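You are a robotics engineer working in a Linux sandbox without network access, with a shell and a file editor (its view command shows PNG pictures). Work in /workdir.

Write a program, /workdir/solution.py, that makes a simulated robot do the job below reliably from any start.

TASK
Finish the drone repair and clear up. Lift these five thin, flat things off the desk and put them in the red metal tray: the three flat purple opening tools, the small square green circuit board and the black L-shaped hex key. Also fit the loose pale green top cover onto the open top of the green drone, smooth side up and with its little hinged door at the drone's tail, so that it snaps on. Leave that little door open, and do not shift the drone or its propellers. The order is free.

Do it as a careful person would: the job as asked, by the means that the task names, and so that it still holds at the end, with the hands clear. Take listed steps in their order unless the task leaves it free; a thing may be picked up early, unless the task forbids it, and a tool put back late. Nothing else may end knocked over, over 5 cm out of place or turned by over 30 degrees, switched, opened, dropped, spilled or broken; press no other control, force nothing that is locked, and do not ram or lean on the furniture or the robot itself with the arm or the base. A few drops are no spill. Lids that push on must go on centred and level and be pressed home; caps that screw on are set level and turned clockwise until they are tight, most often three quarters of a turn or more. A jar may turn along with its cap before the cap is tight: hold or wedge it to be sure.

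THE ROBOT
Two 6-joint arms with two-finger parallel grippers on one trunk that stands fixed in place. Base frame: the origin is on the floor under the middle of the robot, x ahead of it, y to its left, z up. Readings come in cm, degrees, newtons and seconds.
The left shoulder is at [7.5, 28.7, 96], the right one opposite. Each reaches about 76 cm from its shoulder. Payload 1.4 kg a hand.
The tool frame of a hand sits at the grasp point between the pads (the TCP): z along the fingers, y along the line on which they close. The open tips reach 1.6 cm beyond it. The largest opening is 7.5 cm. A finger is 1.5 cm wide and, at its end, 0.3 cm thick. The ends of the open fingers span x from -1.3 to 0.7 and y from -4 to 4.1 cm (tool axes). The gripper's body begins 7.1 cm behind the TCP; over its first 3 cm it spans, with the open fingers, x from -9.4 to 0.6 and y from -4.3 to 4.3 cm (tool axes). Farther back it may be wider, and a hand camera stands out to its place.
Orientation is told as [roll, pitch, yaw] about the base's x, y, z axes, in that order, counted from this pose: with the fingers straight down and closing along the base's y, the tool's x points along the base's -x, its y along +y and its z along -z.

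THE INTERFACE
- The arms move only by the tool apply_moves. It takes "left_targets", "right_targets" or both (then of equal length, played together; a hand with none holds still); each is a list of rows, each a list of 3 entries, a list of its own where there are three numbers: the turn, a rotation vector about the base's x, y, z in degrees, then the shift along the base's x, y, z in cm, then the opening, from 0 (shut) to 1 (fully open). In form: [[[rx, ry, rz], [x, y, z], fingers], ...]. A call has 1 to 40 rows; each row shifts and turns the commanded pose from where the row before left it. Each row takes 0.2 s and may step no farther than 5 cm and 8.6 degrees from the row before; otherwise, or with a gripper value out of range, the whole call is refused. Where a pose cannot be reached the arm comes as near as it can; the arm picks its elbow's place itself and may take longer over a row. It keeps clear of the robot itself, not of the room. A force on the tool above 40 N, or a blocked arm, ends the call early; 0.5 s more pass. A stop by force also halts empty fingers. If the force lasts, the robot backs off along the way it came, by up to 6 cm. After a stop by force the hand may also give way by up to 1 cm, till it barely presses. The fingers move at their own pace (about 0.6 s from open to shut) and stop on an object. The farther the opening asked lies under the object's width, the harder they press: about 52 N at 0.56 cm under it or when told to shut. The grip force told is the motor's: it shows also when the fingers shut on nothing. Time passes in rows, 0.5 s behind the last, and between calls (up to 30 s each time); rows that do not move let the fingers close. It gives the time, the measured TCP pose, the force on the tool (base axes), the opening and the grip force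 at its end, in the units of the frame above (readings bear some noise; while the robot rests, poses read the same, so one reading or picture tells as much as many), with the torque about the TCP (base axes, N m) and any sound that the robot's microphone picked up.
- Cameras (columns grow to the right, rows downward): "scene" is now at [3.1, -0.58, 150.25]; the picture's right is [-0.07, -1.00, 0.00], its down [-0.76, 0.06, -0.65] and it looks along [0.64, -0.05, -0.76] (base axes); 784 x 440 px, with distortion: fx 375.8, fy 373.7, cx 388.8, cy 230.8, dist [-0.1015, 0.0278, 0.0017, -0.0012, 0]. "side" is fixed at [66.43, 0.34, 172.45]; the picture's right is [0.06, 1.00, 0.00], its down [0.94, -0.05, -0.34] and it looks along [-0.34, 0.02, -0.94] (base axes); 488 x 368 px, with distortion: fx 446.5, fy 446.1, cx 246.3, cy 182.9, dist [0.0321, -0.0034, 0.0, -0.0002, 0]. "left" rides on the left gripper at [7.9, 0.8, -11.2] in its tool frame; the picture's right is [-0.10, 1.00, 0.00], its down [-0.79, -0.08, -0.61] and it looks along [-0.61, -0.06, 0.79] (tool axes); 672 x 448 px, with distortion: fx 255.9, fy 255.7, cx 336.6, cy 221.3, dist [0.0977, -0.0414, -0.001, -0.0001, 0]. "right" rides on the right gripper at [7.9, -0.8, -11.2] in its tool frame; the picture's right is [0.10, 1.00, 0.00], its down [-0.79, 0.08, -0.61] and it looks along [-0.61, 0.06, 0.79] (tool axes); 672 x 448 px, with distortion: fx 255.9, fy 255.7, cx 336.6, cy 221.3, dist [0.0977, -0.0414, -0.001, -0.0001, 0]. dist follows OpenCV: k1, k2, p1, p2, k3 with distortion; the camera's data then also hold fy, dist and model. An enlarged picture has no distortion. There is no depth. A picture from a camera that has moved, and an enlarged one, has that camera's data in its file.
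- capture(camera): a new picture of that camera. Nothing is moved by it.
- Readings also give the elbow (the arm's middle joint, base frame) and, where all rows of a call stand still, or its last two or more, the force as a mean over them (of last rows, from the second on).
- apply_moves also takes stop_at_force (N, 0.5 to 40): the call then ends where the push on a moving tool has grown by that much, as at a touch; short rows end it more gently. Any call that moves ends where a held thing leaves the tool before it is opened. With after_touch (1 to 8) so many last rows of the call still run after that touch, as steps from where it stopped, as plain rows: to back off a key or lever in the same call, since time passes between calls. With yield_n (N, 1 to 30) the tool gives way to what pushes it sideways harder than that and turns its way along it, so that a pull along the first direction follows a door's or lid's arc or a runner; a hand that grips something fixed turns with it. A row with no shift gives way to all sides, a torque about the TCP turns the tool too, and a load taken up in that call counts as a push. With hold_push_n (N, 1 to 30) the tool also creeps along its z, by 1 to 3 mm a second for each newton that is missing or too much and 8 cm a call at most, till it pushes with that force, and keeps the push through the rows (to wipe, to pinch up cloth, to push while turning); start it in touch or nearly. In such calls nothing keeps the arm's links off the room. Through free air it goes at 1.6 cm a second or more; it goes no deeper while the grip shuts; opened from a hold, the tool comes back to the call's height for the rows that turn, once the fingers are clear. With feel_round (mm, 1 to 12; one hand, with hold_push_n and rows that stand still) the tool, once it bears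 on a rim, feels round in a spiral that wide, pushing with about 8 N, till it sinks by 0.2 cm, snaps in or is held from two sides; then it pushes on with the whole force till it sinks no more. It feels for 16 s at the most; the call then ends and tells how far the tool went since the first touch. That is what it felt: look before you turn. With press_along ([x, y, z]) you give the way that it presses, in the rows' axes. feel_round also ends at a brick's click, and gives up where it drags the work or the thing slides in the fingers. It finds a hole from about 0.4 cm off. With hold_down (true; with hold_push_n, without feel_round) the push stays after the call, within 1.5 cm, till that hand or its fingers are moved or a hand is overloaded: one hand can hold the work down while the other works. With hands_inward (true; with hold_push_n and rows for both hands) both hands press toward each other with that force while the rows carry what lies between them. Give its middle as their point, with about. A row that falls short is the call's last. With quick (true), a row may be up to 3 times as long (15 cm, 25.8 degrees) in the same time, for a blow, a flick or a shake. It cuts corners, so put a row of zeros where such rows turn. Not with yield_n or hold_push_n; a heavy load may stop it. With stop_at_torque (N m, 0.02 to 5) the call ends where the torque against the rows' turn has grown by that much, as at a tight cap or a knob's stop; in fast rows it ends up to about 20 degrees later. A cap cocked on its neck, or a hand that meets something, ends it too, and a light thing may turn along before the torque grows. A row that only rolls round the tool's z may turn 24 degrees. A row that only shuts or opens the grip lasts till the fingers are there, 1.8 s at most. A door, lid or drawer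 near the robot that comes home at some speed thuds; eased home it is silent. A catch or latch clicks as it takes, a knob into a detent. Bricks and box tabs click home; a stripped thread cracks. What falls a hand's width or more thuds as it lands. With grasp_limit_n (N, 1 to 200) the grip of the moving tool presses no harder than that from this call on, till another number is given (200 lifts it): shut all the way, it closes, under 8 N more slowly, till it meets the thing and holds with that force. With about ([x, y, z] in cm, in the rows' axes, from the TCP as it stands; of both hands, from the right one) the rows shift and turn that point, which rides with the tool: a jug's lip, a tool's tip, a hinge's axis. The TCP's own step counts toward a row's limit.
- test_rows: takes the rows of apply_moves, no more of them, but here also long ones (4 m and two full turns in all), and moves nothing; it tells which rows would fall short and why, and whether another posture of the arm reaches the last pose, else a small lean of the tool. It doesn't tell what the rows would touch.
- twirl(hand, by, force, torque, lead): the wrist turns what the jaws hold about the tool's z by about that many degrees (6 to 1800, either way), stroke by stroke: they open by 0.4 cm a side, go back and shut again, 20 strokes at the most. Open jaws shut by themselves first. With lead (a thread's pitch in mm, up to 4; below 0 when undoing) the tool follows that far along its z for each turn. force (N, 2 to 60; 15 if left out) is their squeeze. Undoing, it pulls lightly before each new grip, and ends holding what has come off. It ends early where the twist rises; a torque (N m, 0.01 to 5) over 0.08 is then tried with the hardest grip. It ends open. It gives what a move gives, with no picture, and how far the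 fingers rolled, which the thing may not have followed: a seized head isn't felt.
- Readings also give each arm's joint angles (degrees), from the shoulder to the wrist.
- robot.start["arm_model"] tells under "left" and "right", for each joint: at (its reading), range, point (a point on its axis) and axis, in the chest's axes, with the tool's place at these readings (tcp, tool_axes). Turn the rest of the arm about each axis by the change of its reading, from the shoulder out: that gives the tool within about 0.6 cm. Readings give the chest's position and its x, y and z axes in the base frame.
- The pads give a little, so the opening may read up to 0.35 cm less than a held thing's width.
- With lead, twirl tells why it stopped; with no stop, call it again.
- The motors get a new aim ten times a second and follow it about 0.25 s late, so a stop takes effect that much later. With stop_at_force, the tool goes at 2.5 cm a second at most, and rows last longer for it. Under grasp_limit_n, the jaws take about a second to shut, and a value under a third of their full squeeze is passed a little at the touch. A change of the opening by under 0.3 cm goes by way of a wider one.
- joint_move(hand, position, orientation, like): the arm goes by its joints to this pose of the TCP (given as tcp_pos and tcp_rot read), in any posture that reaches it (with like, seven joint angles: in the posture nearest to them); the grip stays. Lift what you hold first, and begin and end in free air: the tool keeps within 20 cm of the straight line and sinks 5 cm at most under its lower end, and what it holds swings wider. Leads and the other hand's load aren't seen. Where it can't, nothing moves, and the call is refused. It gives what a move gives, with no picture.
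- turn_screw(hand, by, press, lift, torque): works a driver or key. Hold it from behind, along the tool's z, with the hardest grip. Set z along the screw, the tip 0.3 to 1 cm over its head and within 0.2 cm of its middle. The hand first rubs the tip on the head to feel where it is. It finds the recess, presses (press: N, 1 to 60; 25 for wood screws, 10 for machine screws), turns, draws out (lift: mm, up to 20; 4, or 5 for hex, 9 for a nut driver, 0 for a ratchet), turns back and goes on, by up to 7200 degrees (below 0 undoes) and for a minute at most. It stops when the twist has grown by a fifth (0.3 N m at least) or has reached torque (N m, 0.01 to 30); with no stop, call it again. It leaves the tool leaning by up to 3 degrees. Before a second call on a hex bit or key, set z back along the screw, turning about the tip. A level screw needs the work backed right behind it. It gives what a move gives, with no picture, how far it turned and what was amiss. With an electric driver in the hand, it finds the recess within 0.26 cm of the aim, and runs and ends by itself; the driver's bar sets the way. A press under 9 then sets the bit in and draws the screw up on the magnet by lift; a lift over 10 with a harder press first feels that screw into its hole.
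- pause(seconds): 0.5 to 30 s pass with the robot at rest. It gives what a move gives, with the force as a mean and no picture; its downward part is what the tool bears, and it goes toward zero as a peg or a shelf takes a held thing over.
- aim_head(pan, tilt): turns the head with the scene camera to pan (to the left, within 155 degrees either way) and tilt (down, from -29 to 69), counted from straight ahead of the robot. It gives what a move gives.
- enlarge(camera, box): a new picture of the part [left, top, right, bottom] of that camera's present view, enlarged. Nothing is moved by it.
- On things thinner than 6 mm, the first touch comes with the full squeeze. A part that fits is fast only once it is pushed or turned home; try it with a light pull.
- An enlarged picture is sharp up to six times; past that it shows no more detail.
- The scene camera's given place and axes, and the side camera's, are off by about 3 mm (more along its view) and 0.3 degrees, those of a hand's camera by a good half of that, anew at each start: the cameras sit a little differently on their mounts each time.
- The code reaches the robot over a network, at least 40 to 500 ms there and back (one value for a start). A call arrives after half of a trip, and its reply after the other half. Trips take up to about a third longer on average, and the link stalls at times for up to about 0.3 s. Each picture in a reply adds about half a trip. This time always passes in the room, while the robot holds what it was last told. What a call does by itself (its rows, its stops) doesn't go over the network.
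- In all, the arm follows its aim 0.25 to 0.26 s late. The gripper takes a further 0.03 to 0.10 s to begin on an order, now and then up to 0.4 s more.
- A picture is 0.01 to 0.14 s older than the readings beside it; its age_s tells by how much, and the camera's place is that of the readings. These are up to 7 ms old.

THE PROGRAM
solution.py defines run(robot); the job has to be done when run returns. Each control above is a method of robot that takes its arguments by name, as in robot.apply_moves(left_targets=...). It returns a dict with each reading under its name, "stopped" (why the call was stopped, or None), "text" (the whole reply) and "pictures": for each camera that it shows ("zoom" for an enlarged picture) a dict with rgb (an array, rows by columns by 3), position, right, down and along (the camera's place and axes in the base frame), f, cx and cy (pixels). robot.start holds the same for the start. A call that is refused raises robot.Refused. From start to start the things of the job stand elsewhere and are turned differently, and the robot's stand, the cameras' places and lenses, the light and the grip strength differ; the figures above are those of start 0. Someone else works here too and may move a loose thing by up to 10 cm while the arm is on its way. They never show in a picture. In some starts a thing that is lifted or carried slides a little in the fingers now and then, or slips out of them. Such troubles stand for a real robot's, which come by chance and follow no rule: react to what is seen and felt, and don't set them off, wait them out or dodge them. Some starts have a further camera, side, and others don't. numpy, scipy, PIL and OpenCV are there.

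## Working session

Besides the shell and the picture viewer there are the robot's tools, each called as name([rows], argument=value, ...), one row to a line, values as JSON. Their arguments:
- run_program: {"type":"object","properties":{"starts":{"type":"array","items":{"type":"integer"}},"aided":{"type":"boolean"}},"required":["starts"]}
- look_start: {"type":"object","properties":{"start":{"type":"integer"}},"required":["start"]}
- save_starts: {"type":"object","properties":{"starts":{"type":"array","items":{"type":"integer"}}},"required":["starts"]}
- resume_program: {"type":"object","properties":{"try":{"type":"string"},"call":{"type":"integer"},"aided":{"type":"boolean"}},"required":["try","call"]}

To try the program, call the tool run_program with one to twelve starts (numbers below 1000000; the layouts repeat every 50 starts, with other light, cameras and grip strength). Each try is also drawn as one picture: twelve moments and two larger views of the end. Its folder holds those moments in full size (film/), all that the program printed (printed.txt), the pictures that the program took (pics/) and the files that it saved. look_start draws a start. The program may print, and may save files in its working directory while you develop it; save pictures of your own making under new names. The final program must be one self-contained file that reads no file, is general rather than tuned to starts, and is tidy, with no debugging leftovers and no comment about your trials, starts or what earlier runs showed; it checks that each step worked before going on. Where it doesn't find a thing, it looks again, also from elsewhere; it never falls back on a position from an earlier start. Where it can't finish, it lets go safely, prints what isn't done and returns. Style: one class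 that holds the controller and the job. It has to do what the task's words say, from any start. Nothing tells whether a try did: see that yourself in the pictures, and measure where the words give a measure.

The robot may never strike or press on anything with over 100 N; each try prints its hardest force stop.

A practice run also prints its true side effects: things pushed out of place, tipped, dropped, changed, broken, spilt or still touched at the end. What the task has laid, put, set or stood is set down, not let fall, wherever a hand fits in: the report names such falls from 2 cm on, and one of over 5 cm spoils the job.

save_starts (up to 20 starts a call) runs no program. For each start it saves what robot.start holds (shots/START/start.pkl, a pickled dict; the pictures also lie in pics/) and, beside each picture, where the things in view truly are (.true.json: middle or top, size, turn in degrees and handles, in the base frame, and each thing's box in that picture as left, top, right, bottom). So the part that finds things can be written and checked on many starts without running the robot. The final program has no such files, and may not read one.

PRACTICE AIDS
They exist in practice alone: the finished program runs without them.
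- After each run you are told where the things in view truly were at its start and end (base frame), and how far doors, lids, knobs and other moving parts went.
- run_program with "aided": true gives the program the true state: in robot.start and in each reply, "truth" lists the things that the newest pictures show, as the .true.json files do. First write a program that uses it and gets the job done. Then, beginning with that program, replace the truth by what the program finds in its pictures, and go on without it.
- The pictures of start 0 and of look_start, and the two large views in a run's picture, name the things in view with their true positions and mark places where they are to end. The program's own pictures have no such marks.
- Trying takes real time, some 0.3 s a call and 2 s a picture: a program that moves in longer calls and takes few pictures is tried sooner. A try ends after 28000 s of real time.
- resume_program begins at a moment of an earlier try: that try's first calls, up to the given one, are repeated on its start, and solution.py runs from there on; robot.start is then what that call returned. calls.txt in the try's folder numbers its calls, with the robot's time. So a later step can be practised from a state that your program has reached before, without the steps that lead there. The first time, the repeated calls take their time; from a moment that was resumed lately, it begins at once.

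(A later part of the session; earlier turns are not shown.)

```bash
cd /workdir; cat src/g_job.py
```

```text
# ---------------------------------------------------------------- the job

PLAY = np.array([0.23, 0.8, 0.45, 0.27, 0.26, 0.33])       # how far friction lets each joint trail
PARK = {"left": pose((20, 47, 100), DOWN), "right": pose((20, -47, 100), DOWN)}
OTHER = {"left": "right", "right": "left"}
SEAT = pose((0.86, -0.06, 3.33), euler("xyz", (-1.2, -2.4, -0.2)))     # of the cover on the drone
PRESS = 1.3                                                # how far the fingertips aim below what they rest on
TRIES = 6


class DroneRepair:
    """Drives the two arms and does the job. A step that fails raises RuntimeError and is tried anew."""

    def __init__(self, robot):
        self.robot = robot
        self.state = robot.start
        self.models = {hand: make_arm(robot.start, hand) for hand in PARK}     # as the readings have them
        self.arms = dict(self.models)                          # as the cameras have them
        self.sightings = {hand: [] for hand in PARK}
        self.error = {hand: np.zeros(6) for hand in PARK}      # what the arms above leave unexplained
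        self.lag = {hand: np.zeros(6) for hand in PARK}        # commanded less read joint angles
        self.gain = {}                                         # of the hands' cameras
        self.opening = {hand: FULL_OPENING for hand in PARK}
        self.held = None                                       # hand, name, width, and hold: its pose in the tool frame
        self.chart = self.edge = self.clutter = self.drone = self.tray = None
        self.loose = {}                                        # poses of the things still to move
        self.glimpses = {}                                     # where those that are not found may have been seen
        self.homes = {}                                        # where each last lay on the desk
        self.holds = {name: [] for name in THINGS}             # how the hands have taken hold of each so far
        self.stowed = {}                                       # poses in the tray's frame
        self.snapped = False                                   # the cover was heard to snap on
        self.seated = False                                    # and was seen in its place
        self.presses_left = 0                                  # before the cover is taken off and laid on anew
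        self.failures = dict.fromkeys(THINGS, 0)

    def note(self, *a):
        pass

    # ------------------------------------------------------------ moving

    def ask(self, control, **arguments):
        reply = getattr(self.robot, control)(**arguments)
        for sound in re.findall("snap|pop", str(reply.get("heard"))):
            self.snapped = sound == "snap"
        return reply

    def reading(self, hand):
        return pose(self.state[hand + "_tcp_pos"], euler("xyz", self.state[hand + "_tcp_rot"]) @ DOWN)

    def joints(self, hand):
        model = self.models[hand]
        return solve(model, self.reading(hand), np.array(self.state[hand + "_joint angles"])[model.used], -30)[0][0]

    def tool(self, hand):
        return nudged(forward(self.arms[hand], self.joints(hand))[0][0], self.error[hand])

    def width(self, hand):
        return self.state[hand + "_grip_width"]

    def send(self, hand, poses, **options):
        """Shift the commanded pose by the steps between some poses."""
        rows = []
        for before, after in zip(poses, poses[1:]):
            step = difference(after, before)
            count = max(1, int(np.ceil(max(np.linalg.norm(step[:3]) / 4.9, np.linalg.norm(step[3:]) / 8.4))))
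            rows += [[(step[3:] / count).tolist(), (step[:3] / count).tolist(), self.opening[hand] / FULL_OPENING]] * count
        for first in range(0, len(rows), 40):
            self.state = self.ask("apply_moves", **{hand + "_targets": rows[first:first + 40]}, **options)
            if self.state["stopped"]:
                self.lag[hand] = np.zeros(6)
                if "left the tool" in self.state["stopped"]:
                    self.held = None
                raise RuntimeError(f"the {hand} arm {self.state['stopped']}")

    def follow(self, hand, path, touch=False):
        """Run through rows of joint angles, leading each joint by as much as it trails."""
        start, lag = self.joints(hand), self.lag[hand]
        commands, reached = [start + lag], start
        for joints in path:
            moving = np.abs(joints - reached) > 0.06
            lag = np.where(moving, np.sign(joints - reached) * PLAY, lag)
            reached = np.where(moving, joints, reached)
            commands.append(reached + lag)
        self.send(hand, forward(self.models[hand], np.array(commands))[0])
        end = self.joints(hand)
        trailing = commands[-1] - end
        free = np.where(np.abs(end - start) > 3 * PLAY, lag, trailing.clip(-1.3 * PLAY, 1.3 * PLAY))
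        self.lag[hand] = trailing if touch else free

    def route_to(self, hand, goal, pace):
        return route(self.arms[hand], self.joints(hand), nudged(goal, -self.error[hand]), pace)

    def line(self, hand, goal, pace=2.5, touch=False):
        self.follow(hand, self.route_to(hand, goal, pace), touch)
        if np.linalg.norm(difference(goal, self.tool(hand))[:3]) > 3:
            raise RuntimeError(f"the {hand} hand has fallen short")

    def settle(self, hand, goal, tolerance=0.1):
        for _ in range(3):
            self.line(hand, goal, 1.0)
            if distance(goal, self.tool(hand)) < tolerance:
                break

    def lower(self, hand, goal, height):
        """Line up over a pose, then sink to a height above it."""
        above = raised(goal, max(self.tool(hand)[2, 3] - goal[2, 3], height))
        if np.linalg.norm(difference(above, self.tool(hand))) > 0.3:
            self.line(hand, above)
        self.settle(hand, raised(goal, height), 0.15)

    def shove(self, hand, shift):
        """Shift the command itself, for a hand that bears on something and does not follow freely."""
        command = pose(shift) @ forward(self.models[hand], self.joints(hand) + self.lag[hand])[0][0]
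        self.send(hand, [pose(share * shift) for share in np.linspace(0, 1, 3 + int(1.5 * np.linalg.norm(shift)))])
        self.lag[hand] = solve(self.models[hand], command, self.joints(hand), -30)[0][0] - self.joints(hand)

    def drag(self, hand, shift):
        """Move along the desk, keeping up the push on it. Gives how far the hand went."""
        start, done = self.tool(hand)[:3, 3], np.zeros(3)
        for _ in range(3):
            if (shift - done) @ shift > 0.4 * np.linalg.norm(shift):
                self.shove(hand, shift - done)
                done = (self.tool(hand)[:3, 3] - start) * (1, 1, 0)
        return done

    def rise(self, hand, height):
        self.line(hand, raised(self.tool(hand), height), 1.5)

    def travel(self, hand, goal, opening=None):
        """Move to a pose, or as far above it as it takes to pass over all that is on the way."""
        self.get_bearings(hand)
        self.park(OTHER[hand])
        opening = opening or self.opening[hand]
        points = gripper_points(self.width(hand), max(self.width(hand), opening))
        if self.held:
            points = np.r_[points, apply(self.held.hold, THINGS[self.held.name].body)]
        ceiling = np.max([*ceilings(self.relief(), [1.1]), *ceilings(drone_relief(self.drone), [2.2])], 0).clip(DESK + 1.5)
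        tools = np.array([nudged(tool, self.error[hand]) for tool in forward(self.arms[hand], self.route_to(hand, goal, 1.0))[0]])
        level = (tools[:, 2, 3] + lifts_needed([ceiling], tools, points)).max()
        for _ in range(2):
            if level > self.tool(hand)[2, 3] + 0.3:
                self.rise(hand, level - self.tool(hand)[2, 3])
        if level > self.tool(hand)[2, 3] + 0.9:
            raise RuntimeError(f"the {hand} hand does not get high enough")
        self.opening[hand] = opening
        self.line(hand, raised(goal, max(0, level - goal[2, 3])), 2.5 if self.held else 3.5)

    def get_bearings(self, hand):
        """Before a hand first comes near anything, it learns from high up where it truly is."""
        if not self.sightings[hand]:
            self.park(OTHER[hand])
            self.line(hand, over(self.arms[hand], np.array([self.edge + 14, PARK[hand][1, 3] / 2, DESK + 11])), 3.5)
            self.look(hand)

    def park(self, hand):
        if distance(PARK[hand], self.tool(hand)) > 8:
            if self.tool(hand)[2, 3] < DESK + 9:
                self.rise(hand, DESK + 9.5 - self.tool(hand)[2, 3])
            self.opening[hand] = FULL_OPENING
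            self.line(hand, PARK[hand], 4)

    def grip(self, hand, opening, **options):
        self.opening[hand] = float(np.clip(opening, 0, FULL_OPENING))
        self.send(hand, [np.eye(4)] * 2, **options)

    # ------------------------------------------------------------ looking

    def picture(self, camera):
        return make_view(self.ask("capture", camera=camera)["pictures"][camera])

    def survey(self):
        """Map the desk with the head camera."""
        for hand in PARK:
            self.park(hand)
        self.state = self.ask("aim_head", pan=0, tilt=58)
        whole, tiles = self.picture("scene"), []
        for span, middle in product(((25, 48), (46, 72)), (-41, -14, 14, 41)):
            pixels = project(whole, [(x, middle + side, DESK) for x in span for side in (-15, 15)])
            pixels = pixels.clip(0, whole.rgb.shape[1::-1])
            box = [int(value) for value in (*pixels.min(0), *pixels.max(0))]
            tiles.append(make_view(self.ask("enlarge", camera="scene", box=box)["pictures"]["zoom"]))
        self.chart = make_chart(tiles)
        self.edge, self.clutter = study_desk(self.chart)
        depths = MAP_CORNER[0] - MAP_CELL * np.arange(MAP_SHAPE[0]) - self.edge
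        self.chart.hidden[(depths < -3) | (depths > 31)] = 1   # off the desk, or out of reach

    def look(self, hand):
        """Take a picture with a hand, and learn from it where the hand truly is."""
        for stride in (32, 20):
            view = self.picture(hand)
            mount = inverse(self.reading(hand)) @ view.pose
            view.pose = self.tool(hand) @ mount
            found = locate(view, self.chart, stride)
            if found:
                view.pose, self.gain[hand] = found
                tool, joints = view.pose @ inverse(mount), self.joints(hand)
                self.sightings[hand].append((joints, tool))
                self.arms[hand] = calibrated(self.models[hand], self.sightings[hand])
                self.error[hand] = difference(tool, forward(self.arms[hand], joints)[0][0])
                break
            self.note('UNLOCATED', stride)
            self.state = self.ask("pause", seconds=1)
        if not self.sightings[hand]:
            raise RuntimeError(f"the {hand} camera does not recognise the desk")
        view.rgb *= self.gain[hand]
        return hiding(view, gripper_solids(self.tool(hand), self.width(hand)))

    def without_others(self, view, name, colour=None):
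        """The view with the other things, or those of one colour, blanked out, so that none is taken for this one."""
        places = {**self.loose, **{other: self.tray @ place for other, place in self.stowed.items()}}
        return hiding(view, [apply(raised(place, height), THINGS[other].body * 1.05) for other, place in places.items()
                             if other != name and colour in (None, THINGS[other].colour) for height in (0, 0.4)])

    def spot(self, hand, name):
        """Find a loose thing afresh with the hand that hovers over it. Gives how far off it was."""
        view, expected = outside_tray(self.without_others(self.look(hand), name), self.tray), self.loose[name]
        if np.mean(sample(np.float32(view.hidden), project(view, apply(expected, THINGS[name].body))) == 0) < 0.35:
            self.note('spot hidden', name)
            return 0                                           # hidden from here; the last sighting stands
        place, score = fit_thing(name, view, expected)
        if score < 0.7:
            other = find_thing(name, view, expected[:3, 3], 17, expected[2, 3] - DESK)
            place, score = other if other[1] > max(score + 0.1, 0.7) else (place, score)
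        self.note('spot', name, score, place)
        if score < 0.55:
            raise RuntimeError(f"the {name} is no longer where it was")
        self.loose[name] = place
        return np.linalg.norm(apply(place, THINGS[name].body) - apply(expected, THINGS[name].body), axis=1).max()

    def check_hold(self):
        """Look at the thing in the hand, and note how it lies in the fingers."""
        held = self.held
        view, tool = self.look(held.hand), self.tool(held.hand)
        if self.width(held.hand) < max(0.12, held.width - 0.7):
            raise RuntimeError(f"the {held.name} has slipped")
        alone = view if held.name == "cover" else self.without_others(view, held.name)
        place, score = fit_thing(held.name, alone, tool @ held.hold)
        if score < 0.5:
            slips = [pose((along, 0, 0), euler("y", droop)) for along in (-0.8, 0, 0.8) for droop in (-10, 0, 10)]
            fits = [fit_thing(held.name, alone, tool @ slip @ held.hold) for slip in slips]
            place, score = better((place, score), *[fit for fit in fits if fit[1] > score + 0.2])
        self.note('hold', held.name, score, inverse(tool @ held.hold) @ place)
        if score > (0.4 if held.name == "cover" else 0.6):
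            held.hold = inverse(tool) @ place
        elif held.name == "cover":
            raise RuntimeError("the cover is not seen in the fingers")
        return view

    def missing(self):
        return [name for name in THINGS if name not in self.stowed and not (name == "cover" and self.seated)]

    def find_on_desk(self, name, view, centres, radius):
        """The best match for a thing outside the tray; the cover may also lie on the drone."""
        view = self.without_others(outside_tray(view, self.tray), name)
        if name == "cover":
            place, score = find_cover(view, self.drone[:3, 3], 14, SEAT[2, 3]) if self.holds[name] else (None, 0)
            fit = place, 1.3 * score                           # its edge shows less against the drone
        else:
            view, fit = hiding(view, [apply(self.drone, slab((-6, 7), (-3, 3), (1, 3.5), 2))]), (None, 0)
        for centre in centres:
            if fit[1] < 0.8:
                fit = better(fit, find_thing(name, view, centre, radius))
        return fit

    def take_stock(self):
        """Find the tray, the drone and whatever is still to be moved; once nothing is, look for all five again."""
        self.survey()
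        self.tray = self.find_large("tray", find_tray, "right", 0)
        if self.holds["cover"]:                                # by now it may hide the drone's rim
            self.drone = better((self.drone, 0.55), find_drone(self.chart, (47, 15), 32))[0]
< truncated lines 273-384 >
...nds, points) + [cost for _, _, cost in choices]
            option, end, _ = choices[costs.argmin()]
            return changed(option, end=end, total=costs.min()) if costs.min() < np.inf else None

        seats = [(self.drone @ SEAT @ pose((0, 0, 0.045 * abs(roll)), euler("x", roll)), (roll / 1.4) ** 2)
                 for roll in (0, 2.5, -2.5, 5, -5)]           # a slight lean lengthens the reach
        plan = cheapest(seats)
        for turned in (place @ flat_pose(0, 0, turn, 0) for turn in turns):
            if not plan and self.plan_for_drone(hand, name, turned, ()):
                plan = cheapest([(turned, 0)])
        return plan

    def plan_slide(self, hand, name, planner):
        """The slide after which the thing is most easily pinched; failing that, one that brings it some way out."""
        place, ranked = self.loose[name], []
        for slide in slide_options(name, place, self.arms[hand], self.relief(name), self.edge, self.holds[name],
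                                   slide_headings(name, place, self.drone)):
            pinch = min([option.cost for option in self.pinches(hand, name, pose(slide.shift) @ place)], default=np.inf)
            ranked.append((slide.cost + 0.15 * np.linalg.norm(slide.shift) - slide.gain + min(pinch, 10), pinch < np.inf, slide))
        ranked.sort(key=lambda entry: entry[0])
        freeing = (slide for _, free, slide in ranked if free and planner(hand, name, pose(slide.shift) @ place))
        return next(chain(freeing, (slide for _, _, slide in ranked if slide.gain > 1)), None)

    def plan(self, name):
        """How to pinch a thing or, where it is hemmed in, how to slide it; with the nearer hand if that can."""
        place, planner = self.loose[name], self.plan_for_drone if name == "cover" else self.plan_for_tray
        for hand in ("left", "right") if name == "cover" or place[1, 3] > 20 else ("right", "left"):
            self.get_bearings(hand)
            plan = planner(hand, name, place) or on_desk(place) and self.plan_slide(hand, name, planner)
            if plan:
                self.note('plan', name, hand, plan)
                return changed(plan, hand=hand, place=place)
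        raise RuntimeError(f"there is no way to get at the {name}")

    def aim(self, name, plan):
        """The plan's tool pose, moved in the desk's plane to where the thing is now seen."""
        moved = self.loose[name] @ inverse(plan.place)
        goal = apply(moved, plan.tool[:3, 3] - (0, 0, TIP))
        return pose((*goal[:2], plan.tool[2, 3]), euler("z", yaw_of(moved)) @ plan.tool[:3, :3])

    def fetch(self, name):
        """Pick a thing up, first drawing it into the open if need be. Gives the plan that was used."""
        for _ in range(8):
            plan = self.plan(name)
            hand = plan.hand
            self.travel(hand, raised(plan.tool, HOVER), FULL_OPENING)
            if self.spot(hand, name) > 0.8:
                continue
            self.grip(hand, plan.opening)
            self.lower(hand, self.aim(name, plan), 2.0)
            if self.spot(hand, name) > 0.8:
                self.rise(hand, HOVER - 2.0)
                continue
            goal = self.aim(name, plan)
            self.holds[name].append(plan.hold)
            self.settle(hand, raised(goal, 1.0))
            if plan.shift is None:
                self.pinch(name, plan, goal)
                return plan
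            self.slide(name, plan, goal)
        raise RuntimeError(f"the {name} could not be brought within the fingers")

    def slide(self, name, plan, goal):
        hand, shift = plan.hand, plan.shift
        if plan.cage:                                          # barely on the desk, whose friction would twist the hand
            self.line(hand, raised(goal, -0.2), 0.5, touch=True)
            self.grip(hand, plan.cage)
            self.line(hand, pose(shift) @ raised(goal, -0.2), 0.5, touch=True)
            self.grip(hand, plan.opening)
        else:
            self.line(hand, raised(goal, -PRESS), 0.5, touch=True)
            shift = self.drag(hand, shift)
        self.loose[name] = pose(shift) @ self.loose[name]
        self.withdraw(hand, HOVER)
        self.spot(hand, name)
        if name == "cover":
            self.inspect_drone(hand)

    def pinch(self, name, plan, goal):
        hand = plan.hand
        self.line(hand, raised(goal, -PRESS if on_desk(self.loose[name]) else 0.1), 0.5, touch=True)
        self.note('touch', name, self.tool(hand))
        self.grip(hand, 0, grasp_limit_n=25)
        self.note('shut', name, self.width(hand), self.tool(hand))
        if not max(0.12, plan.width - 0.7) < self.width(hand) < plan.width + 0.6:
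            self.grip(hand, plan.opening)
            raise RuntimeError(f"the fingers missed the {name}")
        hold = plan.hold.copy()                                # the fingers centre and align what they close on
        hold[[0, 2], 3] = (inverse(self.tool(hand)) @ self.aim(name, plan) @ hold)[[0, 2], 3]
        place = self.loose.pop(name)
        if on_desk(place):
            self.homes[name] = place
        self.held = SimpleNamespace(hand=hand, name=name, width=plan.width, hold=hold)
        self.check_hold()
        if not on_desk(place):
            self.lift_off_drone()
        elif place[0, 3] < self.edge + 4:                        # away from the desk's edge before it goes up
            self.travel(hand, pose((3, 0, 1.8)) @ self.tool(hand))
        self.rise(hand, max(0.5, plan.tool[2, 3] + HOVER - self.tool(hand)[2, 3]))
        self.check_hold()

    def release(self):
        hand, self.held = self.held.hand, None
        self.grip(hand, self.width(hand) + RELEASE)
        self.withdraw(hand, HOVER)

    def withdraw(self, hand, height):
        """Rise, and open the fingers where they have room."""
        self.rise(hand, height)
        self.travel(hand, self.tool(hand), FULL_OPENING)

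    def put_back(self):
        """Lay the thing in the hand where it last lay on the desk."""
        hand, name = self.held.hand, self.held.name
        if self.width(hand) > 0.12 and name in self.homes and not (name == "cover" and self.snapped):
            goal = self.homes[name] @ inverse(self.held.hold)
            self.travel(hand, raised(goal, 2))
            self.look(hand)
            self.lower(hand, goal, 0.2)
            self.loose[name] = self.homes[name]
        self.release()

    # ------------------------------------------------------------ the tray

    def stow(self, name):
        plan = self.fetch(name)
        hand = plan.hand
        self.travel(hand, raised(plan.end, 2.5))
        self.check_tray()
        berths = berths_in(self.tray, self.arms[hand], heading_of(plan.end, 90) - 90 + np.array([-8, 0, 8]), 0.6)
        cost, goal = best_berth(name, self.held.hold, plan.width, berths, self.tray, ceilings(self.relief()), self.pile())
        self.note('berth', cost, goal)
        if cost == np.inf:
            raise RuntimeError(f"the {name} does not fit into the tray as it is held")
        self.lower(hand, goal, 2.0)
        self.check_tray()
        self.lower(hand, goal, 0.2)
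        place = self.tool(hand) @ self.held.hold
        self.release()
        if not self.seen_in_tray(name, self.look(hand), place):
            raise RuntimeError(f"the {name} is not seen in the tray")

    def check_tray(self):
        tray, score = fit_tray(self.check_hold(), self.tray)
        self.note('tray', score, inverse(self.tray) @ tray)
        if score < 0.4:
            raise RuntimeError("the tray is no longer where it was")
        self.tray = tray

    # ------------------------------------------------------------ the cover

    def fit_cover(self):
        if not on_desk(self.loose["cover"]):
            if self.press_cover("left"):
                return
            self.fetch("cover")
            self.put_back()
        self.inspect_drone("left")
        plan = self.fetch("cover")
        if on_desk(plan.end @ plan.hold):                      # it lay the wrong way for the drone
            self.homes["cover"] = plan.end @ plan.hold
            self.put_back()
            plan = self.fetch("cover")
        hand, seat = plan.hand, plan.end @ plan.hold
        if on_desk(seat):
            raise RuntimeError("the cover cannot be brought to the drone as it is held")
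        self.presses_left = 2
        self.travel(hand, raised(seat @ inverse(self.held.hold), 3))
        self.check_drone()
        self.lower(hand, seat @ inverse(self.held.hold), 1.6)
        self.check_drone()
        self.creep(hand, seat @ inverse(self.held.hold))
        if self.tool(hand)[2, 2] < -0.95:                      # slanting fingers would shove the drone along
            self.push_home(hand, 0.8)
        self.release()
        if not self.press_cover(hand):
            raise RuntimeError("the cover has not snapped on")

    def look_past_cover(self):
        view = self.check_hold()
        return hiding(view, [apply(self.tool(self.held.hand) @ self.held.hold, THINGS["cover"].body)])

    def check_drone(self):
        shown = arms_shown(self.look_past_cover(), self.drone)
        self.note('arms', shown)
        if shown < 0.4:
            raise RuntimeError("the drone is no longer where it was")

    def lift_off_drone(self):
        """Raise the cover a little, and let go again if the fingers have caught the drone too."""
        hand = self.held.hand
        start = self.tool(hand)
        self.rise(hand, 1.2)
        view = self.look_past_cover()
        self.note('lifted', arms_shown(view, raised(self.drone, 1.2)), arms_shown(view, self.drone))
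        if arms_shown(view, raised(self.drone, 1.2)) > arms_shown(view, self.drone):
            self.creep(hand, start)
            self.release()
            raise RuntimeError("the drone came up with its cover")

    def creep(self, hand, goal):
        """Sink to a pose in small steps, steering all the while; a joint that had to turn back would stick."""
        self.line(hand, raised(goal, 1.0), 0.5)
        for _ in range(12):
            *aside, below = (goal - self.tool(hand))[:3, 3]
            centred = np.linalg.norm(aside) < 0.15
            if self.snapped or below > (-0.15 if centred else 0.1):
                break
            self.shove(hand, np.r_[np.clip(0.6 * np.array(aside), -0.2, 0.2), -0.2 if centred or below < -0.6 else -0.05])

    def inspect_drone(self, hand):
        self.travel(hand, over(self.arms[hand], self.drone[:3, 3] + (0, 0, 9)), FULL_OPENING)
        drone, score = fit_drone([self.look(hand)], self.drone, NEARLY_LEVEL)
        self.note('drone', score, drone)
        if score < 0.5:
            raise RuntimeError("the drone is no longer where it was")
        self.drone = drone

    def push_home(self, hand, depth, shift=None):
        """Push down little by little until the cover snaps, by so much at the most; and rub it along, if told to."""
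        start = self.tool(hand)[:3, 3]
        for _ in range(round(depth / 0.2)):
            rest = np.zeros(3) if shift is None else (start + shift - self.tool(hand)[:3, 3]) * (1, 1, 0)
            if not self.snapped:
                self.shove(hand, np.clip(0.7 * rest, -0.25, 0.25) - (0, 0, 0.2))
                self.note('down', self.snapped, (self.tool(hand)[:3, 3] - start) @ self.drone[:3, :3])

    def press_cover(self, hand):
        """Whether the cover is fast in its seat; if it only lies there, it is first pressed home from above."""
        seat, middle = self.drone @ SEAT, (-0.3, 0, 1.2)
        self.travel(hand, over(self.arms[hand], apply(raised(seat, HOVER - 1), middle)))
        place = self.cover_on_drone(hand)
        while not self.snapped and self.presses_left and distance(seat, place) < 1.6:
            self.presses_left -= 1
            shift = (apply(seat, middle) - apply(place, middle)) * (1, 1, 0)
            self.grip(hand, 1.5)
            self.lower(hand, over(self.arms[hand], apply(seat, middle) - shift), 0.5)
            self.push_home(hand, 0.8)
            self.push_home(hand, 1.6, shift)
            self.withdraw(hand, HOVER - 1)
            place = self.cover_on_drone(hand)
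        self.seated = self.snapped and distance(seat, place) < 1.2
        return self.seated

    def cover_on_drone(self, hand):
        """Where the cover is seen to lie on the drone."""
        view, seat = self.look(hand), self.drone @ SEAT
        place, score = better(*[fit_cover([view], seat @ pose(shift), NEARLY_LEVEL)
                                for shift in ((0, 0, 0), (0.5, 0, 0), (-0.5, 0, 0), (0, 0.5, 0), (0, -0.5, 0))])
        self.note('seated', score, self.snapped, inverse(seat) @ place)
        if score < 0.35:
            raise RuntimeError("the cover is not seen on the drone")
        return place

    # ------------------------------------------------------------ the whole job

    def next_thing(self):
        """A thing that has slipped is sought at once. Next come those in the open, to make room for the others."""
        def difficulty(name):
            if name not in self.loose:
                return self.failures[name] // 2, -1 if self.holds[name] else 3
            return self.failures[name] // 2, 2 if name == "cover" else int(not self.pinches("right", name, self.loose[name]))

        return min((name for name in self.missing() if self.failures[name] < TRIES), key=difficulty, default=None)

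    def work(self):
        """Deal with one thing after another."""
        while name := self.next_thing():
            self.failures[name] += 1
            if name not in self.loose:
                self.failures[name] += 2
                self.search(name)
            if name == "cover":
                self.fit_cover()
            elif name in self.loose:
                self.stow(name)
            self.loose.pop(name, None)

    def clear_hands(self):
        """Let go safely of whatever is held, and take both hands out of the way."""
        for _ in range(3):
            try:
                if self.held:
                    self.put_back()
                for hand in PARK:
                    self.park(hand)
                return
            except (RuntimeError, self.robot.Refused) as setback:
                print("Setback:", setback)

    def run(self):
        for _ in range(3 * TRIES):
            try:
                self.take_stock()
                if not self.next_thing():
                    break
                self.work()
            except (RuntimeError, self.robot.Refused) as setback:
                print("Setback:", setback)
                self.note('SETBACK', setback)
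            finally:
                self.clear_hands()
        for name in self.missing():
            print(f"Not done: the {name} is not", "on the drone." if name == "cover" else "in the tray.")
        if not self.missing():
            print("Done: the five things are in the tray and the cover is on the drone.")


def run(robot):
    DroneRepair(robot).run()
```

```bash
cd /workdir; sed -n 268,390p src/g_job.py
```

```text
        """Find the tray, the drone and whatever is still to be moved; once nothing is, look for all five again."""
        self.survey()
        self.tray = self.find_large("tray", find_tray, "right", 0)
        if self.holds["cover"]:                                # by now it may hide the drone's rim
            self.drone = better((self.drone, 0.55), find_drone(self.chart, (47, 15), 32))[0]
        else:
            self.drone = self.find_large("drone", find_drone, "left", 15)
        self.loose, self.glimpses = {}, {}
        areas = {name: [(49, 22), (49, -24)][::1 if name == "cover" else -1] for name in self.missing() or self.stowed}
        fits = {name: self.find_on_desk(name, self.chart, areas[name], 33) for name in areas}
        for name in sorted(fits, key=lambda name: -fits[name][1]):
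            place, score = fits[name]
            if score and any(np.linalg.norm((place - other)[:2, 3]) < 4 for other in self.loose.values()):
                place, score = self.find_on_desk(name, self.chart, areas[name], 33)
            self.note('stock', name, score, place)
            if score > (0.75 if name in self.stowed else THINGS[name].sure):
                self.loose[name] = place
                self.stowed.pop(name, None)
            elif score > 0.3 and place[0, 3] < self.edge + 25 and abs(place[1, 3]) < 45:
                self.glimpses[name] = [place[:3, 3]]

    def find_large(self, name, finder, hand, middle):
        """Find the tray or the drone on the map or, failing that, with a hand high above the desk."""
        place, score = finder(self.chart, (47, middle), 32)
        for point in (place[:3, 3], (42, middle, DESK), (52, middle, DESK)):
            if score < 0.55:
                self.line(hand, over(self.arms[hand], np.add(point, (0, 0, 14))), 3.5)
                place, score = finder(self.look(hand), point, 20)
        self.note('stock', name, score, place)
        if score < 0.55:
            raise RuntimeError(f"the {name} is not in sight")
        self.park(hand)
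        return place

    def search(self, name):
        """Look with the hands for a thing that the head saw only in part or not at all."""
        tray = self.tray[:3, 3]
        points = [tray] * bool(self.holds[name]) + self.glimpses.get(name, []) + [tray + (7, 0, 0)]
        points += [np.array([self.edge + 13, y, DESK]) for y in (-20, 20, -38, 38, 0)]
        for point, turn in product(points, (0, -70, 70)):
            hand = "right" if point[1] < 10 else "left"
            goal = over(self.arms[hand], point + (0, 0, 7), turn)
            if not solve(self.arms[hand], goal)[1][0]:
                continue
            self.travel(hand, goal, FULL_OPENING)
            view = self.look(hand)
            place, score = self.find_on_desk(name, view, [point], 18)
            self.note('search', name, score, place)
            if score > THINGS[name].sure:
                self.loose[name] = place
                return
            if name != "cover" and self.holds[name]:
                if self.seen_in_tray(name, self.without_others(view, name, THINGS[name].colour)):
                    return
        raise RuntimeError(f"the {name} is nowhere to be seen")

    def seen_in_tray(self, name, view, expected=None):
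        """Whether the view shows a thing in the tray; if so, it counts as stowed."""
        view, level = inside_tray(view, self.tray), TRAY_FLOOR + self.pile().max() / 2
        place, score = (None, 0) if expected is None else fit_thing(name, view, laid_flat(expected, DESK + level))
        if score < 0.5:
            place, score = better((place, score), find_thing(name, view, self.tray[:3, 3], 9, level))
        self.note('in tray', name, score, place if expected is None else inverse(expected) @ place)
        if score > (0.5 if expected is None else 0.35) and in_tray(self.tray, place[:3, 3]):
            self.stowed[name] = inverse(self.tray) @ place
        return name in self.stowed

    def relief(self, without=None, body=True):
        """The heights of all that stands on the desk."""
        things = [relief_of(apply(raised(place, THINGS[name].height), THINGS[name].body * (1, 1, 0.4)), 0.3)
                  for name, place in self.loose.items() if name != without]
        walls = relief_of(np.vstack(tray_walls(self.tray)), 0.2)
        return np.max([self.clutter, drone_relief(self.drone, body), walls, *things], 0)

    def pile(self):
        """The heights of what lies in the tray."""
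        pile = np.zeros_like(self.clutter)
        for name, place in self.stowed.items():
            body = apply(self.tray @ place, THINGS[name].body)
            body[:, 2] = DESK + pile[cells_of(body)].max() + THINGS[name].height
            pile = np.maximum(pile, relief_of(body, 0.4))
        return pile

    # ------------------------------------------------------------ picking up

    def pinches(self, hand, name, place):
        levels = ceilings(self.relief(name, body=on_desk(place)))
        return pinch_options(name, place, self.arms[hand], levels, self.edge, self.holds[name])

    def plan_for_tray(self, hand, name, place):
        """The pinch that also lets the thing be laid in the tray most easily."""
        options, best = self.pinches(hand, name, place), SimpleNamespace(total=np.inf)
        if not options:
            return None
        levels, pile, berths = ceilings(self.relief(name)), self.pile(), berths_in(self.tray, self.arms[hand], step=1.2)
        for option in options[:30]:
            if option.cost + 1.5 > best.total:
                break
            cost, end = best_berth(name, option.hold, option.width, berths, self.tray, levels, pile)
            if option.cost + cost < best.total:
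                best = changed(option, end=end, total=option.cost + cost)
        return best if best.total < np.inf else None

    def plan_for_drone(self, hand, name, place, turns=(30, -30, 60, -60)):
        """The pinch that also lets the cover be set on the drone most easily, or else be laid down to better purpose."""
        options, arm = self.pinches(hand, name, place), self.arms[hand]
        if not options or not on_desk(place):
            return options[0] if options else None
        if tightness(ceilings(self.relief(name)), [place], THINGS[name].body)[0] > MARGIN_COSTS[2]:
            return None
        levels = ceilings(self.relief(name, body=False))
        points = gripper_points(options[0].width, options[0].width + RELEASE)

        def cheapest(goals):
            choices = [(option, goal @ inverse(option.hold), option.cost + cost) for goal, cost in goals for option in options]
            ends = np.array([end for _, end, _ in choices])
            costs = strain(arm, ends) + 2 * tightness(levels, ends, points) + [cost for _, _, cost in choices]
            option, end, _ = choices[costs.argmin()]
            return changed(option, end=end, total=costs.min()) if costs.min() < np.inf else None

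        seats = [(self.drone @ SEAT @ pose((0, 0, 0.045 * abs(roll)), euler("x", roll)), (roll / 1.4) ** 2)
                 for roll in (0, 2.5, -2.5, 5, -5)]           # a slight lean lengthens the reach
        plan = cheapest(seats)
```

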